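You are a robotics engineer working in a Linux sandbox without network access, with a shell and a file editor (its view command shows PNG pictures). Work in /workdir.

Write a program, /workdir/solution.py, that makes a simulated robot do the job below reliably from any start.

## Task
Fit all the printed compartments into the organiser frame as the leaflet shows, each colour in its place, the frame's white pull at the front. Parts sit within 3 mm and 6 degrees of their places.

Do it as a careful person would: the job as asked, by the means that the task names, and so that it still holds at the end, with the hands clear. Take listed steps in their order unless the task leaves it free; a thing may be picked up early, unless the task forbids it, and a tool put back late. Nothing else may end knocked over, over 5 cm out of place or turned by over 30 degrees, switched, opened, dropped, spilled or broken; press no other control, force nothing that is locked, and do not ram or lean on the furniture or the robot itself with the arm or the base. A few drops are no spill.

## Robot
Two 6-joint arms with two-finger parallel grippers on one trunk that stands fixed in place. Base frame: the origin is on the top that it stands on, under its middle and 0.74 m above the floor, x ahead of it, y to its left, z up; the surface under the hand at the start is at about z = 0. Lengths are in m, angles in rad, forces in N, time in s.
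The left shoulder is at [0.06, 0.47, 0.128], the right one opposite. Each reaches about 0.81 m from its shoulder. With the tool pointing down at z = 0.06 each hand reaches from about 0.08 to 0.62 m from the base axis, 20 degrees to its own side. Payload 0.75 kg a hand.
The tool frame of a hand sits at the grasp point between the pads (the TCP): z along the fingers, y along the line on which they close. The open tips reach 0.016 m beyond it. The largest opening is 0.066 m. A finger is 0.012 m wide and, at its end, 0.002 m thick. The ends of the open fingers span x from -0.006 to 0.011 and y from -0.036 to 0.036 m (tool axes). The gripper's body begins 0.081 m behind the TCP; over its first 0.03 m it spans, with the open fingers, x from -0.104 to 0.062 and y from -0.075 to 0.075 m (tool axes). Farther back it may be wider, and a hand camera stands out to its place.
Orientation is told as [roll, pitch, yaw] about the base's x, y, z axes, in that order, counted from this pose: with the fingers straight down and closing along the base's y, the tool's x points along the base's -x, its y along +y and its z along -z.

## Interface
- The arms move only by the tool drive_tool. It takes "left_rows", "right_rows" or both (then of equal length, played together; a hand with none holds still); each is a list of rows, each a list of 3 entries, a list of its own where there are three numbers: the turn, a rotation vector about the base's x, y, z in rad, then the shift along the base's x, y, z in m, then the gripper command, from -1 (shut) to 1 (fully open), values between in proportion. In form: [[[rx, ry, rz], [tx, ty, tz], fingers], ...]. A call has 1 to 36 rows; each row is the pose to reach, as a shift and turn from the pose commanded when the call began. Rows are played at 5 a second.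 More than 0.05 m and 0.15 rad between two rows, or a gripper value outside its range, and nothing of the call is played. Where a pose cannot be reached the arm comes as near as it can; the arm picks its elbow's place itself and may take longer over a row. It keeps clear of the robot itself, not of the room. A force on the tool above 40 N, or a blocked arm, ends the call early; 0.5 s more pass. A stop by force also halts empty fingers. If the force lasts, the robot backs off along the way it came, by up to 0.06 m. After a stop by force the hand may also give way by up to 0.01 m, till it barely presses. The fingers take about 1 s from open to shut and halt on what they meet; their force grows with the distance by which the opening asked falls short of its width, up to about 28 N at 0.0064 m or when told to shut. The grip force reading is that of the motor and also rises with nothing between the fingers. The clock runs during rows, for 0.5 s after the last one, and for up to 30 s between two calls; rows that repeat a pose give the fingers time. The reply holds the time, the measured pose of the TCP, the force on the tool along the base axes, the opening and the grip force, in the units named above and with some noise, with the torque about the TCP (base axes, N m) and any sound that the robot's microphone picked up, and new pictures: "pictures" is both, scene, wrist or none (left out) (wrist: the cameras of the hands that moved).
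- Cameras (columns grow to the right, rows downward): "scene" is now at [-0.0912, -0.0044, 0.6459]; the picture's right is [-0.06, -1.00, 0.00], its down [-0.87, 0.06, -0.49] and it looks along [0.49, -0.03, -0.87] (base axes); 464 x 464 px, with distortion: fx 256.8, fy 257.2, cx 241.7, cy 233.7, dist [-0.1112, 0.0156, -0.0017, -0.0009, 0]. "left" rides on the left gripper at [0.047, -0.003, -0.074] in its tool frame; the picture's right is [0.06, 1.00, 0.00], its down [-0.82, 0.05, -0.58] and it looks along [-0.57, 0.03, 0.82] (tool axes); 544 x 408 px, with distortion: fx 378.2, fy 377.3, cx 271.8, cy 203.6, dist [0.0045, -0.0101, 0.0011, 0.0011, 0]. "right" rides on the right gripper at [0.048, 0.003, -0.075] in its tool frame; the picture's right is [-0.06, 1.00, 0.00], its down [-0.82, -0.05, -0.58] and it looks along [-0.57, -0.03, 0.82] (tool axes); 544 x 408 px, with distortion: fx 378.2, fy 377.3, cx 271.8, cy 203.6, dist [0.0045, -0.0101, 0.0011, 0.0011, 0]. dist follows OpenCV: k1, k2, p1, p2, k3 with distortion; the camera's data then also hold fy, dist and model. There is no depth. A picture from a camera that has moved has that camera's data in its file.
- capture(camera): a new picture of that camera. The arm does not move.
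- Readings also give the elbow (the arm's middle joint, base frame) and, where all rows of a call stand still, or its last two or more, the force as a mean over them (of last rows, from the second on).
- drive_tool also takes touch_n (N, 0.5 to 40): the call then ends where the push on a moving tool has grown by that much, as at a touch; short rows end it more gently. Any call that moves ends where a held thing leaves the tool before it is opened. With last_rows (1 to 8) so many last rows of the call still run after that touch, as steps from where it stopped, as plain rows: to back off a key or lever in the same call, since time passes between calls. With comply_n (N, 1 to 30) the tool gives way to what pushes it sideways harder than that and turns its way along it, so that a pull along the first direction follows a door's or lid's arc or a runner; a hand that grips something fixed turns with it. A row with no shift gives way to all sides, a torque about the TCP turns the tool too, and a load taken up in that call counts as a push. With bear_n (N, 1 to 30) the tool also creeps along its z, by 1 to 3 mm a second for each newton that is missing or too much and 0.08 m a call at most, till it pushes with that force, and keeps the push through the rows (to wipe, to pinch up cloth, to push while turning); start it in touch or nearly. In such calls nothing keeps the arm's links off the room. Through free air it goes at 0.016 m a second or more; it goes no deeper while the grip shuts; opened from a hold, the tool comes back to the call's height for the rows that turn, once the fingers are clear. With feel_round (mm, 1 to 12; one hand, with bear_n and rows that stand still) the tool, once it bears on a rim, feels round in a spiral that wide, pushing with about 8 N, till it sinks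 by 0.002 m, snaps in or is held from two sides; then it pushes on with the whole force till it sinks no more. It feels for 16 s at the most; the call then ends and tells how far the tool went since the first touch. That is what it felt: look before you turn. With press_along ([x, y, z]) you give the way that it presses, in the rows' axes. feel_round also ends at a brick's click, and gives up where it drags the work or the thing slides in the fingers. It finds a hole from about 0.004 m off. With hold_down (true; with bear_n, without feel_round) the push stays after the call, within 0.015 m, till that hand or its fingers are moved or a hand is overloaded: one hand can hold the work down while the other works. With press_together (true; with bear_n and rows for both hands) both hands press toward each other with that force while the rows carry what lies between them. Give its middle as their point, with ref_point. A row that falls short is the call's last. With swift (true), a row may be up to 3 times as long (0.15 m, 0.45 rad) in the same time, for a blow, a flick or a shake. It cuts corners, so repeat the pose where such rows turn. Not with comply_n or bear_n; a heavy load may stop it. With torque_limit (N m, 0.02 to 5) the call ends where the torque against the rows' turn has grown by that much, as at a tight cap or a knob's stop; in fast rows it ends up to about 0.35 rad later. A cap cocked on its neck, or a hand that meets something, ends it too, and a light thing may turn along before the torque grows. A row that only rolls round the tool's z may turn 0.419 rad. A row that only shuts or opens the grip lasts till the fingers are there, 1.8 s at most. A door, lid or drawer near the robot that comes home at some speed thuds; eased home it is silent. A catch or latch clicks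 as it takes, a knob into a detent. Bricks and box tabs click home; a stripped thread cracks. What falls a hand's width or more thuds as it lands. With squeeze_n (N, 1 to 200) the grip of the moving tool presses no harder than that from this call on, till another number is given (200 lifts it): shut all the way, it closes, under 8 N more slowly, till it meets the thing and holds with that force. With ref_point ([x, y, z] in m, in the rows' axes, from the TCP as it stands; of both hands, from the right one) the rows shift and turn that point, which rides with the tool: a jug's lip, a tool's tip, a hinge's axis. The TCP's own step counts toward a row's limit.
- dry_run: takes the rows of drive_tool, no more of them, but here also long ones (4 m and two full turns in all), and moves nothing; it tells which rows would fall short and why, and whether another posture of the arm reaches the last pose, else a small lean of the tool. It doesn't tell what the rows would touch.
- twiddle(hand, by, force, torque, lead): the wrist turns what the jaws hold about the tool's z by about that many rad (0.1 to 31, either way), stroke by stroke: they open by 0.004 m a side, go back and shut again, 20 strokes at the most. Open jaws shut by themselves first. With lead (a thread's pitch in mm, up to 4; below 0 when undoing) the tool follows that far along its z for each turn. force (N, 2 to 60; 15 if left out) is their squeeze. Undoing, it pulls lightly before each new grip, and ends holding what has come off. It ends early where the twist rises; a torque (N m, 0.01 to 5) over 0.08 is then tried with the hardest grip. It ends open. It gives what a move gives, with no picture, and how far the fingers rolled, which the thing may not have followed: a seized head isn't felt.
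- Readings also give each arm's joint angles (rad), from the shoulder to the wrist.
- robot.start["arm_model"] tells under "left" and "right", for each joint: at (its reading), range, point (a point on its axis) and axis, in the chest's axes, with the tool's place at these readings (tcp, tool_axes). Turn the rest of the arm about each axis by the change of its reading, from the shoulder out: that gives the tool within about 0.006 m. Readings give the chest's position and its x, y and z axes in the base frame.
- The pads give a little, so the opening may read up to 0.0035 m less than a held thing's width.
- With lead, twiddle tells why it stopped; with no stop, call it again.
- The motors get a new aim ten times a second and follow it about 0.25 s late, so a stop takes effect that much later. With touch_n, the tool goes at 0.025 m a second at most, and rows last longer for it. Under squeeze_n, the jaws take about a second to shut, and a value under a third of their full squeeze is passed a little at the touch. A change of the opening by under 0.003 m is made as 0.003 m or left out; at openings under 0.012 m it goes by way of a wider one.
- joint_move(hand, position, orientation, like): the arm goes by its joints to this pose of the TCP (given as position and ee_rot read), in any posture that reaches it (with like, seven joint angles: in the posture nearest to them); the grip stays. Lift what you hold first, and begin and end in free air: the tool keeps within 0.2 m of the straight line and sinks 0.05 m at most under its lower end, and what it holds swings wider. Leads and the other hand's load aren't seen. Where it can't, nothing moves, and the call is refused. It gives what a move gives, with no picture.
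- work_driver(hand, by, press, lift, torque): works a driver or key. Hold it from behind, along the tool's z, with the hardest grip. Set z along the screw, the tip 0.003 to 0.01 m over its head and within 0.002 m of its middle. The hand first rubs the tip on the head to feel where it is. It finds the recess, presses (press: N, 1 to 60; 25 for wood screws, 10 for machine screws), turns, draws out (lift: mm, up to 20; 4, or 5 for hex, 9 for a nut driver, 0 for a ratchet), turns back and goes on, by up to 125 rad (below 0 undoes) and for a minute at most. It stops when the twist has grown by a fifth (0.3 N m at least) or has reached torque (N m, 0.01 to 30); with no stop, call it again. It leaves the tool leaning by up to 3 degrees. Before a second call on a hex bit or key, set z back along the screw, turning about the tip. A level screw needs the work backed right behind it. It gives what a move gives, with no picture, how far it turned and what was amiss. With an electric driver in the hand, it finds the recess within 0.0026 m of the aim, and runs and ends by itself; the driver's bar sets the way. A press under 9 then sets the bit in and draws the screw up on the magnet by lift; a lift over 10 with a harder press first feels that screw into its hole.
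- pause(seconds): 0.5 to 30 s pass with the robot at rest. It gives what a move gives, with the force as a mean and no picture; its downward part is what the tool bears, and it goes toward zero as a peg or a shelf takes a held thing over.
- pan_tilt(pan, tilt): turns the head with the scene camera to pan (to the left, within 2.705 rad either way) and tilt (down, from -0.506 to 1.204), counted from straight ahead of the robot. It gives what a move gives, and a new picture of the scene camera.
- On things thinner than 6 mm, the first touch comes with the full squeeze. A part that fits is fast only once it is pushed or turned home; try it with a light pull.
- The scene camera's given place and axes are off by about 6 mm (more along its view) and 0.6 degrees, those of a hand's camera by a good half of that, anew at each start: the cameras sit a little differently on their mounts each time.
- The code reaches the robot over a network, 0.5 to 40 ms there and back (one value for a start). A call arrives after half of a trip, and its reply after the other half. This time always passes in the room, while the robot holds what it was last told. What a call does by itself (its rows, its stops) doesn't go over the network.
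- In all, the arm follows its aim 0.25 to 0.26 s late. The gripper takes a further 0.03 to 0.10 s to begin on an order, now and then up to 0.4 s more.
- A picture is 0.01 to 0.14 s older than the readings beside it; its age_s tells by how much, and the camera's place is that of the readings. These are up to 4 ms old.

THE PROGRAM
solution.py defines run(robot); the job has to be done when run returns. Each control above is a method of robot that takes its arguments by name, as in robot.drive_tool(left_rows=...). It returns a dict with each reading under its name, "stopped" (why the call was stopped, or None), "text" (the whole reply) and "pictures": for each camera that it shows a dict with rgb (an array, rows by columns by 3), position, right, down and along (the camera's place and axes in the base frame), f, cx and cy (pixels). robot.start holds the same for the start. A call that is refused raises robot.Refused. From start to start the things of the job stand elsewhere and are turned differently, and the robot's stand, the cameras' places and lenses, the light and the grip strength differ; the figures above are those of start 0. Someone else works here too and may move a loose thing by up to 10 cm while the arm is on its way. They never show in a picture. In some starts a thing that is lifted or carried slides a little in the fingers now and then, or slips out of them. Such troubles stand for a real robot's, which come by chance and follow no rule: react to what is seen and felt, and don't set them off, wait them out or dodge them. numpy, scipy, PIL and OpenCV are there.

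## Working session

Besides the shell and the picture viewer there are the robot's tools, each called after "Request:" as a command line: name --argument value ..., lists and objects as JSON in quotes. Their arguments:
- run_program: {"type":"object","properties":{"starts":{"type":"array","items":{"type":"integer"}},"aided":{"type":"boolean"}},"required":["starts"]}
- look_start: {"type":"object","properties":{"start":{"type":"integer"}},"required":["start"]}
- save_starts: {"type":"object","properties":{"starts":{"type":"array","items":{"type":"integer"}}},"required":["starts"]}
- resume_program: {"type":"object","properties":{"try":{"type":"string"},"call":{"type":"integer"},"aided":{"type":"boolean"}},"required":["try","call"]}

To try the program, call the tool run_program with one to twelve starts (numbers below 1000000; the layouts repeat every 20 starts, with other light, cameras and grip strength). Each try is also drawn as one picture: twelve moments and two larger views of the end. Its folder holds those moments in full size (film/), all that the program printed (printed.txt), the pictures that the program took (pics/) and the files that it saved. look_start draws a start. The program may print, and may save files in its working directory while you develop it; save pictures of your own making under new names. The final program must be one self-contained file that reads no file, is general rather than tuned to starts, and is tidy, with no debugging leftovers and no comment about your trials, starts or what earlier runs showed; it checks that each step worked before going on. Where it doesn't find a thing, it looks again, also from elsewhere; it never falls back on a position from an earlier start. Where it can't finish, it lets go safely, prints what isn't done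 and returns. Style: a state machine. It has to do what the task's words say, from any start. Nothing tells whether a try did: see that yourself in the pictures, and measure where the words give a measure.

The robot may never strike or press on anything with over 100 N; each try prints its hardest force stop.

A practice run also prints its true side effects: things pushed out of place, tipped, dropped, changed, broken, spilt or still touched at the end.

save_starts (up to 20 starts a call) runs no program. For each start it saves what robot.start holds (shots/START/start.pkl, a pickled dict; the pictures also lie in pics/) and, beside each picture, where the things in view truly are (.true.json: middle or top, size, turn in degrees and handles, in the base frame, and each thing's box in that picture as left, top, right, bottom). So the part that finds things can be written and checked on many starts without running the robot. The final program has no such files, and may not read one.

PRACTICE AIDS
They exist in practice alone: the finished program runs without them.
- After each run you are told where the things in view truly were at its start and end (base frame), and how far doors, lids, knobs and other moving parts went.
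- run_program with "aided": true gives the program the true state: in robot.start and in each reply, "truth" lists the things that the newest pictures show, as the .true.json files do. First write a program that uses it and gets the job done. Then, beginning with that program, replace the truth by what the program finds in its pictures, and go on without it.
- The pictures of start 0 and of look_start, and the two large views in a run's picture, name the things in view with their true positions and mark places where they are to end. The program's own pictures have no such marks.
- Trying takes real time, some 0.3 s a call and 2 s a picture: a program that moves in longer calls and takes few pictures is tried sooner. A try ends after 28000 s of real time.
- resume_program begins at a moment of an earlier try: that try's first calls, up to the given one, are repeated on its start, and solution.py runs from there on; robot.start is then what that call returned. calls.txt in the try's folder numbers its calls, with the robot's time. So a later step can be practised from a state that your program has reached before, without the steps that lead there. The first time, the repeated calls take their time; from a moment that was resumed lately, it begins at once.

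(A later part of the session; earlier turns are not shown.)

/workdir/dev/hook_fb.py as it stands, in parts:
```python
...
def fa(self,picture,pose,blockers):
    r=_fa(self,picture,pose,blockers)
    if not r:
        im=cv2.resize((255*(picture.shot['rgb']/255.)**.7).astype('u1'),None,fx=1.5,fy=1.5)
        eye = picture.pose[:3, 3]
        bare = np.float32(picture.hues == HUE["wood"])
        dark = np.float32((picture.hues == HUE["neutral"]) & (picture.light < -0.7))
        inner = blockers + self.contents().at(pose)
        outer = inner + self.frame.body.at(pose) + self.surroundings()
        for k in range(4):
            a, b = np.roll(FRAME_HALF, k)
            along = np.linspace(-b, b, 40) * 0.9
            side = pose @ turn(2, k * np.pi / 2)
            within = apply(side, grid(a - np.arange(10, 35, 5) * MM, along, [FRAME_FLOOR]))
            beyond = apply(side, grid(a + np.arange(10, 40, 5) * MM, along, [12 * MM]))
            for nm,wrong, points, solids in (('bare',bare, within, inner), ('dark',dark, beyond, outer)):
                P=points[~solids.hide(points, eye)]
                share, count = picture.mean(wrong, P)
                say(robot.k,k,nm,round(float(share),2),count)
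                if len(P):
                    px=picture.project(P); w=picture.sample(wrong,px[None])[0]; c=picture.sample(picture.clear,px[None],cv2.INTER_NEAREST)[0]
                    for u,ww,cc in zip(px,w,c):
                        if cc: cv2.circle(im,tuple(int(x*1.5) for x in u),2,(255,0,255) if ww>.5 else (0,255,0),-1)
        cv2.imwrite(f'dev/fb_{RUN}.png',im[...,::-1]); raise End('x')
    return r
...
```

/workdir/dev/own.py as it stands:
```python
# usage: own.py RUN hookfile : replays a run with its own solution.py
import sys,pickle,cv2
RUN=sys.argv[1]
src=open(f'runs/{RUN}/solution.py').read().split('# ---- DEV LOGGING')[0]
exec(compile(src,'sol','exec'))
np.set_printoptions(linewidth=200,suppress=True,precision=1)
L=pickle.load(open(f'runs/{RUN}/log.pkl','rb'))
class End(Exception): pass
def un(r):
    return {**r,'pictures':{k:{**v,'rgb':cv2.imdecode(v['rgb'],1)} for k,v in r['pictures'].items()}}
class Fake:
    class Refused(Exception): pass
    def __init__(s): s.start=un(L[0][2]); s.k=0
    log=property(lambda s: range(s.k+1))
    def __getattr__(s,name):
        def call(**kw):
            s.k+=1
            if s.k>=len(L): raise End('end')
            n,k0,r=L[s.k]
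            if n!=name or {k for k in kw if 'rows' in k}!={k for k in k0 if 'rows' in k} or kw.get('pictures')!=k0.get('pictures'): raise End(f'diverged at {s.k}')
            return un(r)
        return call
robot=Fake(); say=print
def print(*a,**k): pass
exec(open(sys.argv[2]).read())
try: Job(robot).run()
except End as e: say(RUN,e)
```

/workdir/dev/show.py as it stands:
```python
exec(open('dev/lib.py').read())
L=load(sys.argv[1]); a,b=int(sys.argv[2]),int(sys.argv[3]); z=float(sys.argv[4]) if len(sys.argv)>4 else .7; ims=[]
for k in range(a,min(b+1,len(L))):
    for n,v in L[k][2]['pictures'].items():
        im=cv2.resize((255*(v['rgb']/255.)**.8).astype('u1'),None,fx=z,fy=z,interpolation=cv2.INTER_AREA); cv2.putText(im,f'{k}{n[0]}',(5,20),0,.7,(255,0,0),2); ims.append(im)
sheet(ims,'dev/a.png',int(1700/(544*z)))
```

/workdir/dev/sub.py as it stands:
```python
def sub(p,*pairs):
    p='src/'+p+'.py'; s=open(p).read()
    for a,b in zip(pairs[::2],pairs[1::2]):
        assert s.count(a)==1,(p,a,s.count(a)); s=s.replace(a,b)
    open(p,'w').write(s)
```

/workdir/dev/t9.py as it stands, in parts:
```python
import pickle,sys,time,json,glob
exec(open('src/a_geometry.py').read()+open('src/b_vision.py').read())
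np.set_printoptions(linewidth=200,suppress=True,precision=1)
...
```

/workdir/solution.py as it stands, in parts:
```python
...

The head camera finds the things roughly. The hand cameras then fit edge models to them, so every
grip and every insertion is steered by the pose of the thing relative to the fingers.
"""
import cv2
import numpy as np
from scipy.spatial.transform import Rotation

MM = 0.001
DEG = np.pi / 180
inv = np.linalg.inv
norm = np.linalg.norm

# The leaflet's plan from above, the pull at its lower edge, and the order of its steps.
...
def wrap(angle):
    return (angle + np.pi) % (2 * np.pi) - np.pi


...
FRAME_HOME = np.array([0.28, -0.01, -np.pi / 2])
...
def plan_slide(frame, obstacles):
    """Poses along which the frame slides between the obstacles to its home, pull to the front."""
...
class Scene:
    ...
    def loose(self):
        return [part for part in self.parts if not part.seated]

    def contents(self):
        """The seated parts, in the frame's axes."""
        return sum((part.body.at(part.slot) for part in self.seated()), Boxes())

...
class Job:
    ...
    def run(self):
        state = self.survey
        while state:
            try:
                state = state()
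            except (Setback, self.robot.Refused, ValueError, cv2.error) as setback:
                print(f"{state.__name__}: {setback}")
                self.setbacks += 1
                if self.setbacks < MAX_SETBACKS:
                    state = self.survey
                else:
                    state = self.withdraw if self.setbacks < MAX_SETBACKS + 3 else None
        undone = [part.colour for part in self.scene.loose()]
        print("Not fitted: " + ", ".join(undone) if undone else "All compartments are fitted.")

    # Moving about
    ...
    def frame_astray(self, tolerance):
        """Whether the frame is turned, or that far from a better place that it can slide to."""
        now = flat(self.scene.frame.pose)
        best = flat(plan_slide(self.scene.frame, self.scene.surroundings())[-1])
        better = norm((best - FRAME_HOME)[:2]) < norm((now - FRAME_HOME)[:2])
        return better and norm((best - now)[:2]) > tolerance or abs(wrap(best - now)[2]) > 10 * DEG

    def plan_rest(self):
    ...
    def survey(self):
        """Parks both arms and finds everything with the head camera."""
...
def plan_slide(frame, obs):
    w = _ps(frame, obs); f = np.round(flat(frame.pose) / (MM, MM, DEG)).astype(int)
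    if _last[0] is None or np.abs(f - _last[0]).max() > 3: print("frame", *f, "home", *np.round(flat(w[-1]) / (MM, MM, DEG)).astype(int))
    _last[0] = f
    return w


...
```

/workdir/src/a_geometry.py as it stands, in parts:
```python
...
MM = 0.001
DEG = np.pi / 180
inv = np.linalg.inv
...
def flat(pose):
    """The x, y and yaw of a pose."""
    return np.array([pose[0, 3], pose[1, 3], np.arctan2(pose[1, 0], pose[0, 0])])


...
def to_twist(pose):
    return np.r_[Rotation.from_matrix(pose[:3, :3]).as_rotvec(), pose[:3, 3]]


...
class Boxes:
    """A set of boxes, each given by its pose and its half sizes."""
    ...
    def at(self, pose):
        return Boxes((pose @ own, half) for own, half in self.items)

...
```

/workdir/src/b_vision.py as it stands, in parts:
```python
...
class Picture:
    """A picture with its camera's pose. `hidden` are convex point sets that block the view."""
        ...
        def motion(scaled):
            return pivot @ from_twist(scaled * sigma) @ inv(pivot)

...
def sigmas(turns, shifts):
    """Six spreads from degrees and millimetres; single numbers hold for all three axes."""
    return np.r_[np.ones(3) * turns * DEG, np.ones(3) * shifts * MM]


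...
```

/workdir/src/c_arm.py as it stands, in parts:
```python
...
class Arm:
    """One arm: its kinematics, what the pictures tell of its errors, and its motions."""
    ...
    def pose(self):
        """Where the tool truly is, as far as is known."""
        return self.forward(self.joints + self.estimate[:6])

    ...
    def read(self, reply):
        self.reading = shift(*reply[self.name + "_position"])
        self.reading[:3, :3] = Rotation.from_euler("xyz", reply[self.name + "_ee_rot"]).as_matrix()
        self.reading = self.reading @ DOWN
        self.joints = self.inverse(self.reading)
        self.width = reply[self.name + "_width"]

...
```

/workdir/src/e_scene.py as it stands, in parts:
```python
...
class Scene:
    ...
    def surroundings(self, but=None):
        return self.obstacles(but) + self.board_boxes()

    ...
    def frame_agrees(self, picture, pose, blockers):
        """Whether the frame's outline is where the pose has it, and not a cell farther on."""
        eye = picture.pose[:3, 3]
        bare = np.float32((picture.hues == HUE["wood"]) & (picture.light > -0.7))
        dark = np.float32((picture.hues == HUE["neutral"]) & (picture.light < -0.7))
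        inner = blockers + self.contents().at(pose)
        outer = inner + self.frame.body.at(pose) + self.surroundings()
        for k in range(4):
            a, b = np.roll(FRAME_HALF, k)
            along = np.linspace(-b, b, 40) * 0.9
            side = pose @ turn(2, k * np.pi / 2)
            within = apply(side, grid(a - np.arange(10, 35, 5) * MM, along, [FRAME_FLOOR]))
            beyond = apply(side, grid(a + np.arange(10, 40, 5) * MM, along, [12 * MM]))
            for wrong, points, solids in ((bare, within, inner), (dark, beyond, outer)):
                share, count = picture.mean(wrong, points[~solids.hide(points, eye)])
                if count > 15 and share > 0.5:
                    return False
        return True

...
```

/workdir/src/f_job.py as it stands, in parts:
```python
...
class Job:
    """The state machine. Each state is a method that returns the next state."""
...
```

Request:
run_program --starts '[118,122,103,106,108,116]'

```text
start 118: the program ran to its end; ended at 436 s after 179 calls; force stops 0; side effects: none; picture: runs/025_start118/film.png
truly, at the start (base frame, m): organiser frame middle [0.371, 0.0, 0.014], turned 180.0 degrees; corner compartment middle [0.42, 0.332, 0.028], turned 0.0 degrees; long compartment middle [0.441, -0.319, 0.028], turned -95.0 degrees; square compartment middle [0.238, -0.218, 0.028], turned -87.0 degrees; double compartment middle [0.43, 0.19, 0.028], turned -90.0 degrees; double compartment middle [0.34, -0.256, 0.028], turned -5.0 degrees; double compartment middle [0.24, 0.21, 0.028], turned 0.0 degrees; square compartment middle [0.323, 0.19, 0.028], turned -96.0 degrees; square compartment middle [0.231, -0.307, 0.028], turned -100.0 degrees; corner compartment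 middle [0.335, -0.392, 0.028], turned -131.0 degrees; square compartment middle [0.245, 0.338, 0.028], turned -1.0 degrees; square compartment middle [0.317, 0.3, 0.028], turned -80.0 degrees; parts board middle [0.336, -0.311, 0.005], turned -95.0 degrees; parts board middle [0.345, 0.27, 0.005], turned -90.0 degrees; leaflet middle [0.623, 0.008, 0.133], turned -87.0 degrees
truly, at the end (base frame, m): organiser frame middle [0.296, -0.008, 0.014], turned -86.0 degrees; corner compartment middle [0.342, 0.063, 0.027], turned -86.0 degrees; long compartment middle [0.373, -0.047, 0.027], turned -86.0 degrees; square compartment middle [0.232, 0.033, 0.027], turned -86.0 degrees; double compartment middle [0.302, -0.007, 0.027], turned -86.0 degrees; double compartment middle [0.33, -0.073, 0.027], turned 94.0 degrees; double compartment middle [0.251, 0.08, 0.027], turned 94.0 degrees; square compartment middle [0.276, 0.036, 0.027], turned -86.0 degrees; square compartment middle [0.283, -0.053, 0.027], turned -86.0 degrees; corner compartment middle [0.261, -0.078, 0.027], turned -86.0 degrees; square compartment middle [0.321, 0.039, 0.027], turned 4.0 degrees; square compartment middle [0.235, -0.012, 0.027], turned -86.0 degrees; parts board middle [0.336, -0.311, 0.005], turned -95.0 degrees; parts board middle [0.345, 0.27, 0.005], turned -90.0 degrees
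frame 362 -3 180 home 280 -10 -90
frame 283 -10 -91 home 280 -10 -90
SHOVE 7 [ 372.94557741   -8.06222341 -102.96927154]
frame 360 -17 -106 home 280 -10 -90
frame 294 -4 -86 home 280 -10 -90
ins 3 5 2 5 3 3 2 5 2 2 2
walls [-0.688  0.8  ] gap R 70 L 212
All compartments are fitted.
real 677 s

start 122: the program ran to its end; ended at 412 s after 169 calls; force stops 0; side effects: none; picture: runs/025_start122/film.png
truly, at the start (base frame, m): organiser frame middle [0.419, 0.067, 0.014], turned -9.0 degrees; corner compartment middle [0.468, 0.45, 0.028], turned -119.0 degrees; long compartment middle [0.482, -0.236, 0.028], turned -89.0 degrees; square compartment middle [0.27, -0.157, 0.028], turned -81.0 degrees; double compartment middle [0.461, 0.27, 0.028], turned 169.0 degrees; double compartment middle [0.376, -0.184, 0.028], turned 1.0 degrees; double compartment middle [0.288, 0.304, 0.028], turned 1.0 degrees; square compartment middle [0.371, 0.285, 0.028], turned -95.0 degrees; square compartment middle [0.272, -0.247, 0.028], turned -94.0 degrees; corner compartment middle [0.378, -0.301, 0.028], turned -89.0 degrees; square compartment middle [0.285, 0.444, 0.028], turned -85.0 degrees; square compartment middle [0.363, 0.395, 0.028], turned -79.0 degrees; parts board middle [0.377, -0.239, 0.005], turned -89.0 degrees; parts board middle [0.392, 0.366, 0.005], turned -89.0 degrees; leaflet middle [0.682, 0.157, 0.133], turned -90.0 degrees
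truly, at the end (base frame, m): organiser frame middle [0.241, 0.025, 0.014], turned -84.0 degrees; corner compartment middle [0.284, 0.098, 0.027], turned -84.0 degrees; long compartment middle [0.319, -0.011, 0.027], turned -84.0 degrees; square compartment middle [0.174, 0.064, 0.027], turned -84.0 degrees; double compartment middle [0.247, 0.026, 0.027], turned 96.0 degrees; double compartment middle [0.277, -0.038, 0.027], turned 96.0 degrees; double compartment middle [0.192, 0.111, 0.027], turned -85.0 degrees; square compartment middle [0.22, 0.068, 0.027], turned -174.0 degrees; square compartment middle [0.229, -0.021, 0.027], turned -84.0 degrees; corner compartment middle [0.208, -0.045, 0.027], turned -84.0 degrees; square compartment middle [0.265, 0.073, 0.027], turned -174.0 degrees; square compartment middle [0.179, 0.019, 0.027], turned -86.0 degrees; parts board middle [0.392, 0.366, 0.005], turned -89.0 degrees; parts board middle [0.377, -0.239, 0.005], turned -89.0 degrees
frame 417 74 -9 home 280 20 -90
frame 286 17 -90 home 280 20 -90
SHOVE 6 [226.21341866  32.28016532 -91.90906856]
frame 242 27 -85 home 280 20 -90
ins 3 3 3 4 2 3 2 2 3 3 3
walls [-0.596  0.8  ] gap R 36 L 225
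All compartments are fitted.
real 599 s

start 103: the program ran to its end; ended at 452 s after 188 calls; force stops 0; side effects: none; picture: runs/025_start103/film.png
truly, at the start (base frame, m): organiser frame middle [0.372, -0.054, 0.014], turned -99.0 degrees; corner compartment middle [0.477, 0.265, 0.028], turned 14.0 degrees; long compartment middle [0.494, -0.344, 0.028], turned -87.0 degrees; square compartment middle [0.292, -0.291, 0.028], turned 63.0 degrees; double compartment middle [0.496, 0.134, 0.028], turned -77.0 degrees; double compartment middle [0.388, -0.277, 0.028], turned 176.0 degrees; double compartment middle [0.296, 0.176, 0.028], turned -1.0 degrees; square compartment middle [0.378, 0.155, 0.028], turned -97.0 degrees; square compartment middle [0.284, -0.362, 0.028], turned -92.0 degrees; corner compartment middle [0.393, -0.412, 0.028], turned -87.0 degrees; square compartment middle [0.287, 0.284, 0.028], turned 132.0 degrees; square compartment middle [0.374, 0.265, 0.028], turned -81.0 degrees; parts board middle [0.389, -0.35, 0.005], turned -87.0 degrees; parts board middle [0.402, 0.234, 0.005], turned -91.0 degrees; leaflet middle [0.672, -0.025, 0.133], turned -88.0 degrees
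truly, at the end (base frame, m): organiser frame middle [0.287, -0.01, 0.014], turned -89.0 degrees; corner compartment middle [0.337, 0.059, 0.027], turned -89.0 degrees; long compartment middle [0.362, -0.053, 0.027], turned -89.0 degrees; square compartment middle [0.224, 0.033, 0.027], turned 92.0 degrees; double compartment middle [0.294, -0.01, 0.027], turned -89.0 degrees; double compartment middle [0.318, -0.077, 0.027], turned -89.0 degrees; double compartment middle [0.246, 0.079, 0.027], turned 92.0 degrees; square compartment middle [0.27, 0.034, 0.027], turned -89.0 degrees; square compartment middle [0.272, -0.055, 0.027], turned -89.0 degrees; corner compartment middle [0.25, -0.079, 0.027], turned -89.0 degrees; square compartment middle [0.315, 0.035, 0.027], turned 91.0 degrees; square compartment middle [0.226, -0.011, 0.027], turned -88.0 degrees; parts board middle [0.389, -0.35, 0.005], turned -87.0 degrees; parts board middle [0.404, 0.24, 0.005], turned -90.0 degrees
frame 374 -52 -99 home 280 -20 -90
frame 286 -20 -91 home 280 -20 -90
SHOVE 4 [376.18694428 -28.94146817 -84.86356611]
frame 365 -20 -80 home 280 -20 -90
frame 291 -7 -89 home 280 -20 -90
ins 3 3 2 14 3 2 3 2 3 3 2
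walls [-0.748  0.8  ] gap R 175 L 207
All compartments are fitted.
real 698 s

start 106: the program ran to its end; ended at 495 s after 199 calls; force stops 0; side effects: none; picture: runs/025_start106/film.png
truly, at the start (base frame, m): organiser frame middle [0.398, 0.02, 0.014], turned -89.0 degrees; corner compartment middle [0.47, 0.382, 0.028], turned 0.0 degrees; long compartment middle [0.509, -0.289, 0.028], turned 27.0 degrees; square compartment middle [0.298, -0.169, 0.028], turned -92.0 degrees; double compartment middle [0.48, 0.24, 0.028], turned -90.0 degrees; double compartment middle [0.396, -0.217, 0.028], turned -10.0 degrees; double compartment middle [0.29, 0.26, 0.028], turned 0.0 degrees; square compartment middle [0.384, 0.257, 0.028], turned 162.0 degrees; square compartment middle [0.282, -0.258, 0.028], turned -105.0 degrees; corner compartment middle [0.352, -0.351, 0.028], turned 169.0 degrees; square compartment middle [0.29, 0.4, 0.028], turned -86.0 degrees; square compartment middle [0.367, 0.35, 0.028], turned -80.0 degrees; parts board middle [0.386, -0.271, 0.005], turned -100.0 degrees; parts board middle [0.395, 0.32, 0.005], turned -90.0 degrees; leaflet middle [0.675, 0.008, 0.133], turned -91.0 degrees
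truly, at the end (base frame, m): organiser frame middle [0.253, 0.012, 0.014], turned -88.0 degrees; corner compartment middle [0.301, 0.082, 0.027], turned -88.0 degrees; long compartment middle [0.329, -0.029, 0.027], turned -88.0 degrees; square compartment middle [0.19, 0.054, 0.027], turned -88.0 degrees; double compartment middle [0.259, 0.013, 0.027], turned -87.0 degrees; double compartment middle [0.285, -0.054, 0.027], turned 93.0 degrees; double compartment middle [0.21, 0.1, 0.027], turned 92.0 degrees; square compartment middle [0.234, 0.056, 0.027], turned 93.0 degrees; square compartment middle [0.239, -0.033, 0.027], turned -88.0 degrees; corner compartment middle [0.217, -0.057, 0.027], turned -88.0 degrees; square compartment middle [0.28, 0.058, 0.027], turned -177.0 degrees; square compartment middle [0.192, 0.009, 0.027], turned -87.0 degrees; parts board middle [0.395, 0.32, 0.005], turned -90.0 degrees; parts board middle [0.386, -0.271, 0.005], turned -100.0 degrees
frame 407 17 -88 home 280 10 -90
frame 286 12 -89 home 280 10 -90
lower: @28 the frame is not where it was
SHOVE 4 [225.89593165  14.47952654 -99.07498781]
frame 249 25 -91 home 280 10 -90
frame 262 11 -87 home 280 10 -90
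ins 3 3 4 3 3 2 4 2 2 4 3 3
walls [-0.644  0.8  ] gap R 56 L 201
All compartments are fitted.
real 706 s

start 108: the program ran to its end; ended at 380 s after 160 calls; force stops 0; side effects: none; picture: runs/025_start108/film.png
truly, at the start (base frame, m): organiser frame middle [0.383, 0.032, 0.014], turned -93.0 degrees; corner compartment middle [0.463, 0.376, 0.028], turned 3.0 degrees; long compartment middle [0.462, -0.272, 0.028], turned -98.0 degrees; square compartment middle [0.265, -0.159, 0.028], turned -90.0 degrees; double compartment middle [0.48, 0.235, 0.028], turned -87.0 degrees; double compartment middle [0.365, -0.203, 0.028], turned -8.0 degrees; double compartment middle [0.289, 0.245, 0.028], turned 3.0 degrees; square compartment middle [0.373, 0.23, 0.028], turned -93.0 degrees; square compartment middle [0.268, -0.266, 0.028], turned -156.0 degrees; corner compartment middle [0.349, -0.319, 0.028], turned -98.0 degrees; square compartment middle [0.282, 0.385, 0.028], turned -83.0 degrees; square compartment middle [0.362, 0.339, 0.028], turned -77.0 degrees; parts board middle [0.358, -0.257, 0.005], turned -98.0 degrees; parts board middle [0.391, 0.311, 0.005], turned -87.0 degrees; leaflet middle [0.679, 0.05, 0.133], turned -90.0 degrees
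truly, at the end (base frame, m): organiser frame middle [0.272, 0.036, 0.014], turned -90.0 degrees; corner compartment middle [0.323, 0.104, 0.027], turned -90.0 degrees; long compartment middle [0.347, -0.009, 0.027], turned -90.0 degrees; square compartment middle [0.21, 0.08, 0.027], turned -90.0 degrees; double compartment middle [0.279, 0.036, 0.027], turned -89.0 degrees; double compartment middle [0.302, -0.031, 0.027], turned 90.0 degrees; double compartment middle [0.232, 0.126, 0.027], turned 90.0 degrees; square compartment middle [0.256, 0.08, 0.027], turned -89.0 degrees; square compartment middle [0.257, -0.009, 0.027], turned -90.0 degrees; corner compartment middle [0.234, -0.031, 0.027], turned -90.0 degrees; square compartment middle [0.301, 0.081, 0.027], turned -90.0 degrees; square compartment middle [0.21, 0.035, 0.027], turned -90.0 degrees; parts board middle [0.391, 0.311, 0.005], turned -87.0 degrees; parts board middle [0.358, -0.257, 0.005], turned -98.0 degrees
frame 385 22 -93 home 280 15 -90
slide_frame: @10 the frame is not where it was
frame 297 27 -93 home 280 15 -90
SHOVE 4 [ 236.62997521    6.76156656 -103.66985687]
frame 275 27 -90 home 280 15 -90
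ins 3 2 4 3 2 3 2 2 2 2 5
walls [-0.656  0.8  ] gap R 102 L 213
All compartments are fitted.
real 579 s

start 116: the program ran to its end; ended at 467 s after 190 calls; force stops 0; side effects: none; picture: runs/025_start116/film.png
truly, at the start (base frame, m): organiser frame middle [0.411, -0.02, 0.014], turned -100.0 degrees; corner compartment middle [0.456, 0.369, 0.028], turned 100.0 degrees; long compartment middle [0.487, -0.31, 0.028], turned -81.0 degrees; square compartment middle [0.288, -0.267, 0.028], turned 82.0 degrees; double compartment middle [0.49, 0.204, 0.028], turned -85.0 degrees; double compartment middle [0.375, -0.273, 0.028], turned 9.0 degrees; double compartment middle [0.299, 0.206, 0.028], turned 5.0 degrees; square compartment middle [0.366, 0.201, 0.028], turned -115.0 degrees; square compartment middle [0.281, -0.349, 0.028], turned -86.0 degrees; corner compartment middle [0.393, -0.414, 0.028], turned -169.0 degrees; square compartment middle [0.285, 0.346, 0.028], turned -81.0 degrees; square compartment middle [0.367, 0.303, 0.028], turned -75.0 degrees; parts board middle [0.384, -0.327, 0.005], turned -81.0 degrees; parts board middle [0.397, 0.276, 0.005], turned -85.0 degrees; leaflet middle [0.675, -0.015, 0.133], turned -90.0 degrees
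truly, at the end (base frame, m): organiser frame middle [0.228, -0.011, 0.014], turned -94.0 degrees; corner compartment middle [0.284, 0.052, 0.027], turned -95.0 degrees; long compartment middle [0.298, -0.062, 0.027], turned -94.0 degrees; square compartment middle [0.169, 0.039, 0.027], turned 86.0 degrees; double compartment middle [0.234, -0.011, 0.027], turned -95.0 degrees; double compartment middle [0.251, -0.08, 0.027], turned 86.0 degrees; double compartment middle [0.196, 0.083, 0.027], turned 86.0 degrees; square compartment middle [0.215, 0.036, 0.027], turned 176.0 degrees; square compartment middle [0.208, -0.054, 0.027], turned -4.0 degrees; corner compartment middle [0.184, -0.074, 0.027], turned -95.0 degrees; square compartment middle [0.26, 0.032, 0.027], turned -94.0 degrees; square compartment middle [0.167, -0.005, 0.027], turned -95.0 degrees; parts board middle [0.384, -0.327, 0.005], turned -81.0 degrees; parts board middle [0.398, 0.276, 0.005], turned -85.0 degrees
frame 426 -16 -100 home 280 -10 -90
frame 282 -11 -91 home 280 -10 -90
SHOVE 7 [222.02706353   9.64738765 -86.01327292]
choose: @121 the right arm stopped: out of reach
frame 242 -5 -95 home 280 -10 -90
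grip: @140 the pink part is not where it was
ins 5 3 2 4 2 3 5 5 3 10 3
walls [-0.696  0.8  ] gap R 93 L 222
All compartments are fitted.
real 708 s
```

```bash
cd /workdir && cat dev/hook_q.py; cat > dev/hook_ins.py <<'EOF'
import sys,os
A,B=map(int,os.environ['R'].split(','))
_ss=Job.sight_slot
def ss(s,p):
    o=_ss(s,p)
    if A<=robot.k<=B: say(f'   [{robot.k}] {s.part.colour} offset',to_twist(o)/sigmas(1,1),'frame',flat(s.arm.frame)/(MM,MM,DEG))
    return o
Job.sight_slot=ss
_mv=Arm.move
def mv(a,*p,**k):
    r=_mv(a,*p,**k); e=to_twist(a.pose@inv(p[-1])); e[3:]=(a.pose-p[-1])[:3,3]
    if A<=robot.k<=B: say(f'[{robot.k}] {sys._getframe(1).f_code.co_name} {a.name[0]} at',np.round(a.pose[:3,3]*1000),'err',e/sigmas(1,1),'J',np.round(a.joints,2).tolist())
    if robot.k>B: raise End('done')
    return r
Arm.move=mv
_fit=Picture.fit
def fit(p,edges,solids,pivot,sigma,blockers=Boxes()):
    f=_fit(p,edges,solids,pivot,sigma,blockers)
    if A<=robot.k<=B and os.environ.get('F'): say(f'   [{robot.k}] fit {sys._getframe(1).f_code.co_name} sup {f.support:.2f} cnt {f.count:.0f}',to_twist(inv(pivot)@f.motion@pivot)/sigmas(1,1))
    return f
Picture.fit=fit
EOF
(R=76,104 timeout 560 python dev/own.py 025_start103 dev/hook_ins.py > dev/o1.txt & R=22,28 F=1 timeout 560 python dev/own.py 025_start106 dev/hook_ins.py > dev/o2.txt; wait); grep -v "park\|travel\|grip" dev/o1.txt | cut -c1-170; echo; cat dev/o2.txt | cut -c1-170
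```

```text
_ss = Job.sight_slot
def sight_slot(self, picture):
    o = _ss(self, picture)
    s = self.grasp.symmetry
    print("      OFF", to_twist(s@o@inv(s))/sigmas(1,1), "frame", flat(self.arm.frame)/(MM,MM,DEG))
    return o
Job.sight_slot = sight_slot
[76] insert l at [279. -17.  74.] err [-0.3 -0.1 -0.1  0.3 -0.1  0.5] J [-1.15, 0.69, 1.04, -0.03, 1.37, -1.11]
[77] lower l at [281. -18.  56.] err [-0.  -0.1 -0.2 -0.1  1.6 -1.2] J [-1.14, 0.72, 1.06, -0.03, 1.33, -1.1]
   [77] red offset [ 0.1 -0.2 -0.  -1.7 -0.3  7.3] frame [286.  -19.8 -91.3]
[79] release l at [287. -17.  97.] err [ 0.2 -0.2  0.   5.   0.5 -2.6] J [-1.14, 0.7, 0.95, -0.02, 1.46, -1.1]
[83] slide_frame r at [ 276. -145.   66.] err [-0.2 -0.  -0.1 -1.1  0.4 -0.6] J [0.99, 0.23, 1.83, 0.07, 1.11, 1.13]
[84] slide_frame r at [ 276. -145.   32.] err [ 0.2 -0.   0.  -0.8  0.3  0.3] J [0.98, 0.28, 1.88, 0.07, 0.98, 1.12]
[86] drag r at [ 359. -148.   30.] err [  0.    1.2   2.8 -15.2   5.5  -1. ] J [0.82, 0.43, 1.64, 0.09, 1.09, 0.79]
[87] drag r at [ 376. -150.   30.] err [  0.2   1.    3.4 -13.5   9.4  -1.1] J [0.78, 0.46, 1.6, 0.09, 1.11, 0.8]
[88] drag r at [ 376. -150.   30.] err [ 0.2  0.1  1.5 -0.   0.1  0.1] J [0.78, 0.46, 1.6, 0.09, 1.11, 0.77]
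[94] slide_frame l at [324.  91.  67.] err [-0.   0.1 -0.4 -1.3  0.5  0.9] J [-0.96, 0.44, 1.5, -0.02, 1.16, -1.1]
[95] slide_frame l at [326.  89.  31.] err [ 0.   0.2  0.   0.1 -0.7  1. ] J [-0.96, 0.5, 1.54, -0.03, 1.07, -1.1]
[97] drag l at [267. 107.  31.] err [-0.1  0.1  1.5  2.1  1.7 -0.2] J [-1.05, 0.36, 1.76, -0.03, 0.98, -1.05]
[98] drag l at [267. 107.  31.] err [-0.   0.1  2.7  4.1  3.3 -0.2] J [-1.05, 0.36, 1.76, -0.03, 0.98, -1.04]
[99] drag l at [267. 108.  31.] err [-0.   0.1  0.2 -0.1  0.5  0.3] J [-1.05, 0.36, 1.76, -0.03, 0.98, -1.04]
025_start103 done

[22] grip r at [ 512. -286.   49.] err [ 0.2  0.1 -0.3  0.2 -0.3 -0.3] J [0.39, 0.55, 1.38, -0.01, 1.21, -0.06]
[24] travel r at [353. -31. 120.] err [-0.1  1.3 -0.2  1.  -1.3  0.1] J [0.98, 0.66, 0.94, 0.0, 1.56, -0.58]
   [24] fit fit_part sup 0.94 cnt 129 [-0.1  0.3  0.1 -0.  -0.   5.6]
   [24] fit sight_frame sup 0.78 cnt 144 [-0.   0.2 -0.  -1.4  4.4 -0.3]
   [24] teal offset [ 1.2  0.4 -0.3 -5.8 -1.6 66.8] frame [283.3  18.9 -90.7]
[25] ease r at [352. -28.  92.] err [-0.2 -0.1 -0.   1.6 -3.2 -5.3] J [0.99, 0.66, 1.03, -0.01, 1.45, -0.57]
   [25] fit fit_part sup 0.91 cnt 126 [-0.1 -0.1 -0.  -0.   0.   0. ]
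   [25] fit sight_frame sup 0.81 cnt 140 [ 0.  -0.1  0.1 -0.6 -0.2  0.2]
   [25] teal offset [ 0.1  0.1 -0.1 -3.1 -2.2 38.5] frame [281.2  16.3 -88.6]
[26] ease r at [349. -24. 100.] err [ 0.3 -0.1 -0.2 -0.3  1.2  3. ] J [1.0, 0.66, 1.0, -0.01, 1.47, -0.56]
   [26] fit fit_part sup 0.91 cnt 126 [ 0.  0. -0.  0. -0. -0.]
   [26] fit sight_frame sup 0.75 cnt 130 [-0.1 -0.   0.  -0.3  0.   0.4]
   [26] teal offset [-0.1 -0.4 -0.2  1.5 -0.1 46.5] frame [280.9  16.1 -88.5]
[27] insert r at [351. -26.  79.] err [-0.1 -0.2  0.   1.6 -0.8  1. ] J [0.99, 0.68, 1.05, -0.02, 1.42, -0.57]
[28] lower r at [349. -26.  53.] err [ 0.2 -0.4  0.3 -0.5 -0.2  2.7] J [1.0, 0.69, 1.12, -0.02, 1.33, -0.57]
   [28] fit fit_part sup 0.88 cnt 121 [ 0.3  0.   0.   0.  -0.  -0. ]
   [28] fit sight_frame sup 0.70 cnt 165 [ 0.3  0.  -0.2  0.   0.1 -0.7]
   [28] fit sight_frame sup 0.69 cnt 165 [ 0.4  0.  -0.2 -0.1  0.1 -0.8]
025_start106 done
```

```bash
cd /workdir && sed -i 's/bare = np.float32(picture.hues == HUE\["wood"\])/bare = np.float32((picture.hues == HUE["wood"]) \& (picture.light > -0.7))/' dev/hook_fb.py; (R=62,76 timeout 560 python dev/own.py 025_start103 dev/hook_ins.py > dev/o1.txt & timeout 560 python dev/own.py 025_start106 dev/hook_fb.py > dev/o2.txt; wait); cat dev/o1.txt | cut -c1-150; echo; cat dev/o2.txt | cut -c1-170; python dev/show.py 025_start103 62 76 0.6; python -c "
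import cv2,numpy as np
a=cv2.imread('dev/a.png'); b=cv2.imread('dev/fb_025_start106.png'); b=np.pad(b,((0,0),(0,a.shape[1]-b.shape[1]),(0,0))); cv2.imwrite('dev/a.png',np.vstack([a,b]))"
```

```text
[62] travel l at [278. -20. 124.] err [-0.  -0.3 -0.2 -0.8  0.9  1.4] J [-1.16, 0.68, 0.89, -0.02, 1.53, -1.11]
   [62] red offset [ 0.8 -0.2 -0.9  0.4 -2.1 74.6] frame [284.7 -19.4 -91.1]
[63] ease l at [281. -19.  95.] err [-0.4 -0.   0.3  3.  -2.6  1.8] J [-1.15, 0.69, 0.96, -0.03, 1.44, -1.12]
   [63] red offset [ 0.1 -0.2  0.5  0.  -0.7 46.5] frame [285.8 -19.6 -91.2]
[64] ease l at [280. -15.  84.] err [ 0.8  0.3 -0.1  0.8  1.9 -8.8] J [-1.14, 0.7, 1.0, -0.03, 1.42, -1.11]
   [64] red offset [-0.4  0.8 -0.1 -5.4 -2.3 35.1] frame [285.8 -19.5 -91.2]
[65] ease l at [279. -18.  98.] err [-0.3 -0.1 -0.1  0.9 -1.6  4.8] J [-1.15, 0.68, 0.97, -0.03, 1.44, -1.11]
   [65] red offset [ 0.2 -0.3 -0.1 -1.6 -1.9 49. ] frame [285.6 -19.9 -91.2]
[66] ease l at [278. -16.  88.] err [ 0.2  0.  -0.1 -0.9  1.1 -4.8] J [-1.15, 0.68, 1.01, -0.03, 1.42, -1.11]
   [66] red offset [-0.1  0.3 -0.1 -4.2 -3.9 39. ] frame [285.6 -19.9 -91.2]
[67] insert l at [278. -17.  80.] err [-0.2 -0.1  0.3 -0.1  0.3  6.4] J [-1.15, 0.69, 1.03, -0.03, 1.38, -1.12]
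[68] insert l at [278. -18. 100.] err [-0.2 -0.1  0.3 -0.  -1.2  7.1] J [-1.15, 0.68, 0.97, -0.03, 1.45, -1.12]
[69] ease l at [279. -16.  94.] err [ 0.  -0.   0.3  0.5  0.5  0.4] J [-1.15, 0.68, 0.99, -0.03, 1.43, -1.12]
   [69] red offset [-0.   0.1  0.4 -3.2 -2.3 44.9] frame [285.4 -19.4 -91.2]
[70] insert l at [278. -17.  79.] err [-0.3 -0.2 -0.  -0.5 -0.1  5.3] J [-1.15, 0.68, 1.04, -0.03, 1.37, -1.11]
[71] insert l at [277. -18.  97.] err [-0.1 -0.1 -0.3 -0.9 -1.7  4.9] J [-1.15, 0.68, 0.98, -0.03, 1.44, -1.11]
[72] ease l at [278. -19.  95.] err [-0.4 -0.2 -0.3 -0.4 -2.1  2.4] J [-1.15, 0.68, 0.99, -0.03, 1.43, -1.11]
   [72] red offset [ 0.1 -0.3 -0.4 -0.8 -3.4 46.1] frame [285.8 -19.6 -91.1]
[73] ease l at [276. -14.  91.] err [ 0.6  0.3  0.2 -2.2  2.3 -2.4] J [-1.15, 0.68, 1.01, -0.03, 1.43, -1.12]
   [73] red offset [-0.2  0.5  0.3 -5.7 -5.4 41.5] frame [285.8 -19.8 -91.3]
[74] ease l at [279. -18.  96.] err [-0.4 -0.1  0.   0.5 -0.8  2.8] J [-1.15, 0.68, 0.99, -0.03, 1.43, -1.11]
   [74] red offset [ 0.2 -0.3  0.  -1.8 -2.4 46.9] frame [285.6 -19.7 -91.3]
[75] ease l at [279. -17.  97.] err [-0.1  0.  -0.1  0.2 -0.1  3.6] J [-1.15, 0.68, 0.99, -0.03, 1.44, -1.11]
   [75] red offset [ 0.  -0.1 -0.1 -2.7 -2.9 47.6] frame [285.5 -19.5 -91.2]
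[76] insert l at [279. -17.  74.] err [-0.3 -0.1 -0.1  0.3 -0.1  0.5] J [-1.15, 0.69, 1.04, -0.03, 1.37, -1.11]
025_start103 done

28 0 bare 0.0 0
28 0 dark 0.0 0
28 1 bare 0.0 35
28 1 dark 0.0 115
28 2 bare 0.0 99
28 2 dark 0.61 24
28 3 bare 0.0 0
28 3 dark 0.0 0
025_start106 x
```

View /workdir/dev/a.png

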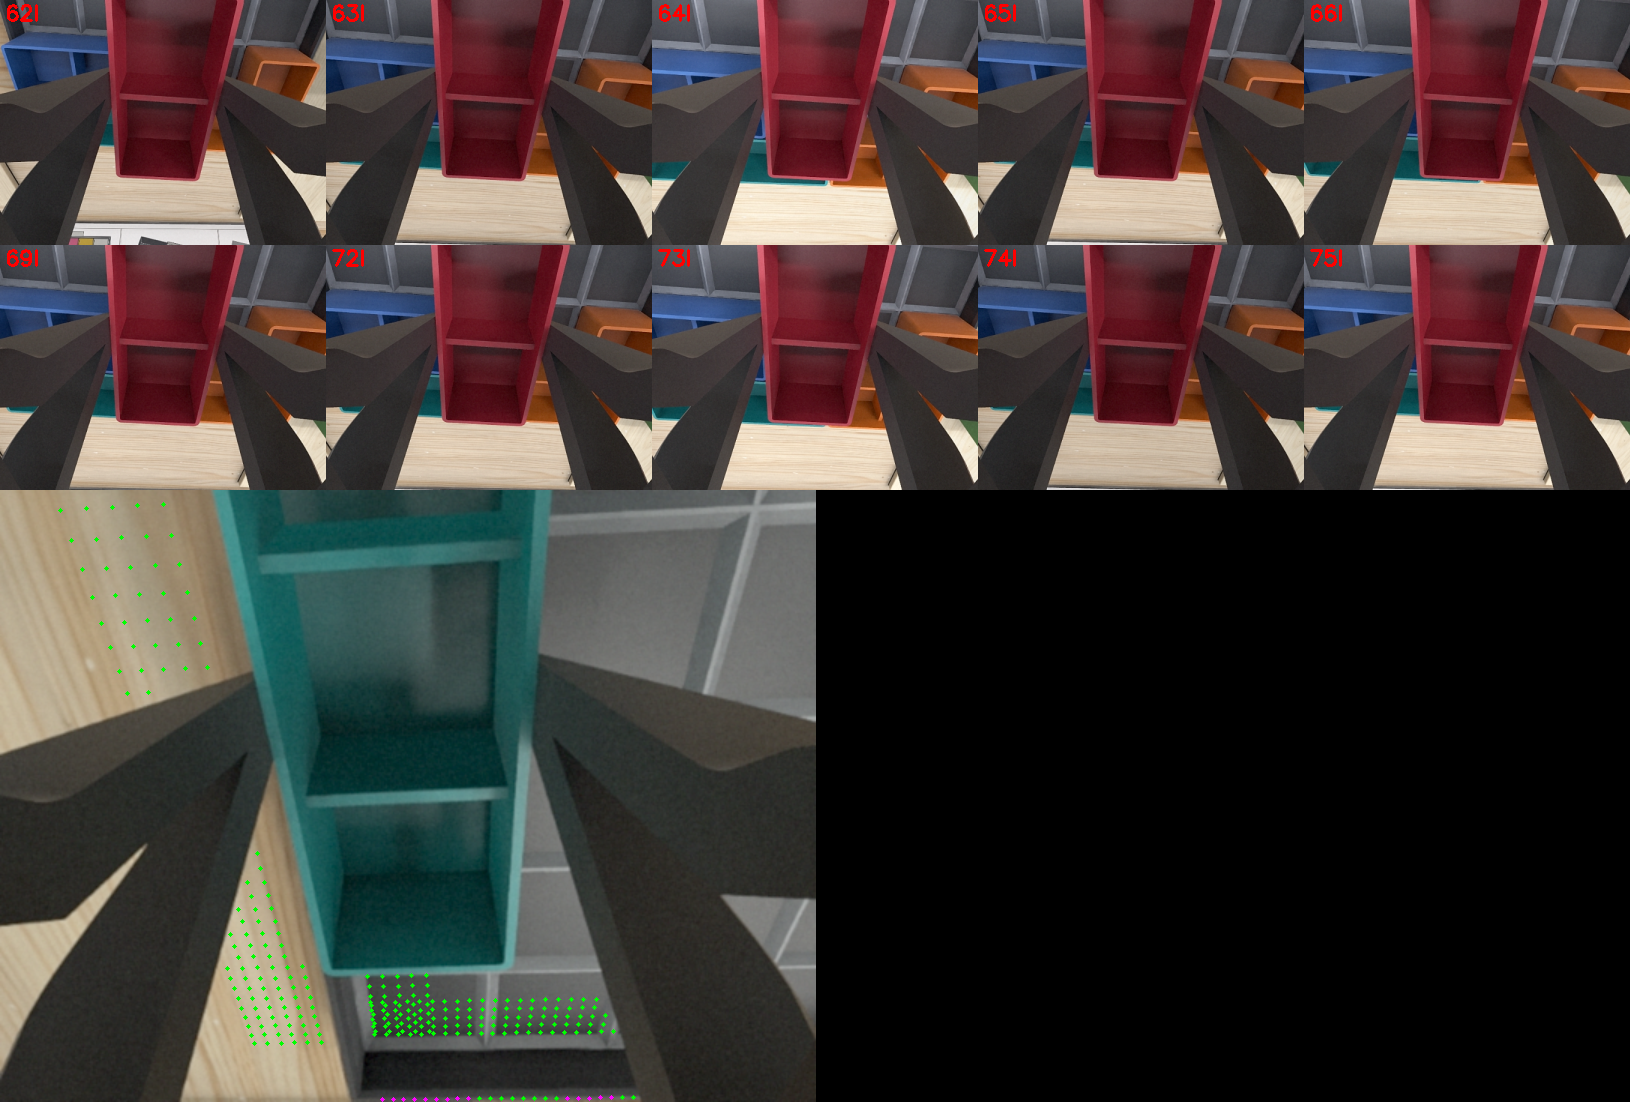

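```bash
cd /workdir && python - <<'EOF'
exec(open('dev/sub.py').read())
sub('e_scene','outer = inner + self.frame.body.at(pose) + self.surroundings()','outer = inner + self.frame.halo.at(pose) + self.surroundings()')
EOF
cat > dev/hook_ins2.py <<'EOF'
import sys
_i=Job.insert
def insert(s):
    k=robot.k; r=_i(s)
    if robot.k-k>7: say('long',s.part.colour,k,robot.k)
    return r
Job.insert=insert
EOF
R=140,170 timeout 560 python dev/own.py 025_start116 dev/hook_ins.py | grep -v "park\|grip" | cut -c1-150 | tail -26
```

```text
[145] travel l at [428. 266. 144.] err [ 2.   2.1  0.1  1.4 -0.6  2.1] J [-0.51, 0.26, 1.5, 0.03, 1.4, -1.64]
[150] travel l at [163.  -7. 118.] err [ 0.7 -0.5  0.3  0.1  1.3 -2.4] J [-1.31, 0.52, 1.19, -0.11, 1.46, -1.24]
   [150] pink offset [ 0.3 -0.9  0.2 -0.7  1.2 69.4] frame [228.2 -13.3 -94.9]
[151] ease l at [164.  -7.  92.] err [-0.1 -0.3  0.1  2.6  1.5 -1. ] J [-1.3, 0.54, 1.25, -0.12, 1.38, -1.22]
   [151] pink offset [ 0.1 -0.1  0.  -0.   1.4 44. ] frame [228.3 -13.2 -94.9]
[152] ease l at [161.  -7.  93.] err [0.4 0.2 0.  0.  0.6 1. ] J [-1.31, 0.54, 1.24, -0.12, 1.39, -1.23]
   [152] pink offset [ 0.5  0.4  0.2 -3.5  1.1 45.2] frame [228.6 -13.7 -95. ]
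[153] insert l at [160.  -8.  71.] err [-0.1  0.1 -0.2 -1.6  0.1 -1.2] J [-1.31, 0.55, 1.3, -0.12, 1.31, -1.21]
[154] lower l at [164.  -8.  48.] err [-0.2  0.1 -0.1 -0.2  0.3  3. ] J [-1.3, 0.58, 1.33, -0.12, 1.25, -1.2]
   [154] pink offset [-0.5 -0.3 -0.3 -0.   0.6  0. ] frame [228.3 -13.7 -94.7]
[156] release l at [167.  -8. 100.] err [-0.1 -0.2 -0.1 -0.9  0.3 -0.5] J [-1.3, 0.53, 1.24, -0.12, 1.39, -1.21]
[158] travel r at [179. -31. 163.] err [-1.1 -0.4  0.2  0.1  1.7 -7.3] J [1.24, 0.45, 1.16, 0.12, 1.69, 0.83]
[159] travel r at [ 234. -253.  149.] err [ 0.5 -0.9 -0.1  1.6 -2.5  7.4] J [0.9, -0.24, 2.1, -0.03, 1.27, 1.19]
[164] travel r at [173.  46. 114.] err [-0.6 -0.2  0.4  0.8  3.9 -6.5] J [1.3, 0.68, 0.93, 0.12, 1.58, 1.37]
   [164] yellow offset [-0.4  0.1  0.5  0.5  3.4 66.4] frame [233.4  -7.9 -94.3]
[165] ease r at [169.  40.  89.] err [-0.2 -0.1 -0.3 -0.2 -2.1 -2.5] J [1.31, 0.66, 1.06, 0.12, 1.47, 1.38]
   [165] yellow offset [-0.1 -0.  -0.2 -3.6 -2.  41.9] frame [234.   -8.3 -94.4]
[166] ease r at [171.  41.  88.] err [-0.4  0.1 -0.1  1.4 -1.8 -3. ] J [1.3, 0.66, 1.05, 0.12, 1.48, 1.37]
   [166] yellow offset [-0.4  0.1 -0.2 -0.7 -2.2 40.8] frame [233.3  -7.8 -94.3]
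[167] ease r at [169.  43.  94.] err [ 0.4 -0.   0.2 -0.5  0.2  2.5] J [1.31, 0.66, 1.04, 0.12, 1.48, 1.37]
   [167] yellow offset [ 0.3 -0.   0.3 -3.4  0.2 46.5] frame [233.3  -7.6 -94.3]
[168] insert r at [169.  44.  80.] err [0.6 0.2 0.3 0.3 1.3 8. ] J [1.31, 0.67, 1.07, 0.12, 1.44, 1.36]
[169] insert r at [170.  44.  92.] err [ 0.  -0.1 -0.3  1.4  0.9  1. ] J [1.31, 0.67, 1.03, 0.12, 1.48, 1.38]
[170] ease r at [170.  44.  93.] err [-0.1 -0.  -0.2  0.6  0.7  2. ] J [1.31, 0.67, 1.03, 0.12, 1.49, 1.38]
   [170] yellow offset [-0.  -0.1 -0.2 -2.3  1.  45.9] frame [233.1  -7.9 -94.3]
025_start116 done
```

```bash
cd /workdir && python - <<'EOF'
exec(open('dev/sub.py').read())
sub('e_scene','''    def contents(self):
''','''    def pull_at_front(self):
        pose = self.frame.pose
        return pose is not None and abs(wrap(flat(pose)[2] - FRAME_HOME[2])) < 10 * DEG

    def contents(self):
''')
sub('f_job',
'''        undone = [part.colour for part in self.scene.loose()]
        print("Not fitted: " + ", ".join(undone) if undone else "All compartments are fitted.")
''','''        undone = [f"the {part.colour} part is not fitted" for part in self.scene.loose()]
        if not self.scene.pull_at_front():
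            undone.append("the frame's pull is not at the front")
        print("Not done: " + "; ".join(undone) if undone else "All compartments are fitted.")
''',
'''        now = flat(self.scene.frame.pose)
        best = flat(plan_slide(self.scene.frame, self.scene.surroundings())[-1])
        better = norm((best - FRAME_HOME)[:2]) < norm((now - FRAME_HOME)[:2])
        return better and norm((best - now)[:2]) > tolerance or abs(wrap(best - now)[2]) > 10 * DEG
''','''        scene, home = self.scene, FRAME_HOME[:2]
        now, best = scene.frame.pose[:2, 3], plan_slide(scene.frame, scene.surroundings())[-1][:2, 3]
        better = norm(best - home) < norm(now - home) and norm(best - now) > tolerance
        return better or not scene.pull_at_front()
''',
'''        now, best = scene.frame.pose[:2, 3], plan_slide(scene.frame, scene.surroundings())[-1][:2, 3]
''','''        now = scene.frame.pose[:2, 3]
        best = plan_slide(scene.frame, scene.surroundings())[-1][:2, 3]
''')
sub('a_geometry','''The head camera finds the things roughly. The hand cameras then fit edge models to them, so every
grip and every insertion is steered by the pose of the thing relative to the fingers.
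''','''The head camera finds the things roughly. The hand cameras then fit edge models to them, so every
grip and every insertion is steered by the pose of the thing relative to the fingers.

The job is a state machine (class Job):

    survey -> choose -> approach -> grip -> carry -> insert -> lower -> release -> choose
              choose -> slide_frame -> survey       the frame is turned or out of reach
                                    grip -> set_down -> survey    the part needs a new grip
              choose -> inspect -> choose -> withdraw             no part is left

A state that finds that its step did not work raises Setback, which leads back to survey.
''')
sub('a_geometry','''    survey -> choose -> approach -> grip -> carry -> insert -> lower -> release -> choose
              choose -> slide_frame -> survey       the frame is turned or out of reach
                                    grip -> set_down -> survey    the part needs a new grip
              choose -> inspect -> choose -> withdraw             no part is left
''','''    survey -> choose -> approach -> grip -> carry -> insert -> lower -> release -> choose
    choose -> slide_frame -> survey            where the frame is turned or too far away
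    grip -> set_down -> survey                 where a part has to be taken anew
    choose -> inspect -> choose -> withdraw    where no part is left
''')
EOF
cat src/[a-z]_*.py > solution.py; awk 'length>100{print FNR": "length}' solution.py; python -c "import ast;ast.parse(open('solution.py').read())"; grep -n "print(\|open(\|import\|#" solution.py | cut -c1-130; wc -l solution.py; md5sum solution.py; cp solution.py dev/final_a.py
```

```text
15:import cv2
16:import numpy as np
17:from scipy.spatial.transform import Rotation
24:# The leaflet's plan from above, the pull at its lower edge, and the order of its steps.
44:ARM_FEET_END = 575 * MM  # the table reaches at least that far to either side
46:PAD = np.array([2.4, 0, 16]) * MM  # between the fingertips, in the tool frame
47:DOWN = np.diag([-1.0, 1, -1, 1])  # the tool pointing straight down
50:# ---------------------------------------------------------------------------------- geometry
148:# ------------------------------------------------------------------------------------ models
150:# Colours as lines in the plane (log red/blue, log green/magenta), counted from neutral.
328:LEAFLET = box((0, -210, 0), (30, 210, 300)).at(turn(1, 27 * DEG))  # from its lower edge
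338:# ------------------------------------------------------------------------------------ vision
341:# For each round of an edge fit: the number of guesses, their scatter, and the windows in pixels.
615:# -------------------------------------------------------------------------------------- arms
623:JOINT_RESERVE = np.array([0.03, 0.03, 0.15, 0.1, 0.1, 0.17])  # kept free for corrections
624:ELBOW_BACK = grid([-76], (-50, 50), [17]) * MM  # the corners that swing out behind the shoulder
642:        self.wall = ARM_FEET_END  # how far out to its side a wall may stand
649:        self.frame = None  # the frame's pose, as this hand last saw it
650:        self.offset = np.eye(4)  # from the head camera's view of things to this hand's
651:        # Kalman filter of the joints' zero errors and of the places of the things seen. The first
652:        # joint's error turns all things alike, so it neither shows nor matters.
758:        self.aim = self.joints  # the command without its lead against friction
759:        self.lead = np.zeros(6)  # from -1 to 1: the way that each joint went last
760:        self.trail = np.zeros(3), np.eye(4)  # how far the tool rests off its aim
884:# ---------------------------------------------------------------------------------- planning
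891:CARRY_LEVEL = 80 * MM  # of the underside of a carried part
892:HOVER_LEVEL = 44 * MM  # of a part above its seat
895:# The tilt, the shift towards the wall and the level, by which a part enters a tight place.
899:MAX_SLANT = 52 * DEG  # of the tool, from the vertical
900:CAMERA_PLACE = np.array([48, 0, -75]) * MM  # roughly, in the tool frame
1205:# ------------------------------------------------------------------------------------- scene
1218:        self.ends = None  # the y of the table's right and left end
1402:# --------------------------------------------------------------------------------------- job
1405:TRAVEL_HEIGHT = 0.10  # of an empty hand
1407:MAX_ATTEMPTS = 7  # for each part
1431:        self.held = None  # the pose of the held part in the tool frame
1432:        self.seen = None  # the pose of the part, as the hand last saw it
1442:                print(f"{state.__name__}: {setback}")
1451:        print("Not done: " + "; ".join(undone) if undone else "All compartments are fitted.")
1453:    # Moving about
1503:    # Seeing
1634:            part.seated = (fit.count == 0  # it is hidden
1654:    # Planning
1707:    # States
1798:                ups.append(self.seen[:3, 2])  # how a part lies is told by two views that agree
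1915 solution.py
589edce9ab7af537daabffdcbe1d040a  solution.py
```

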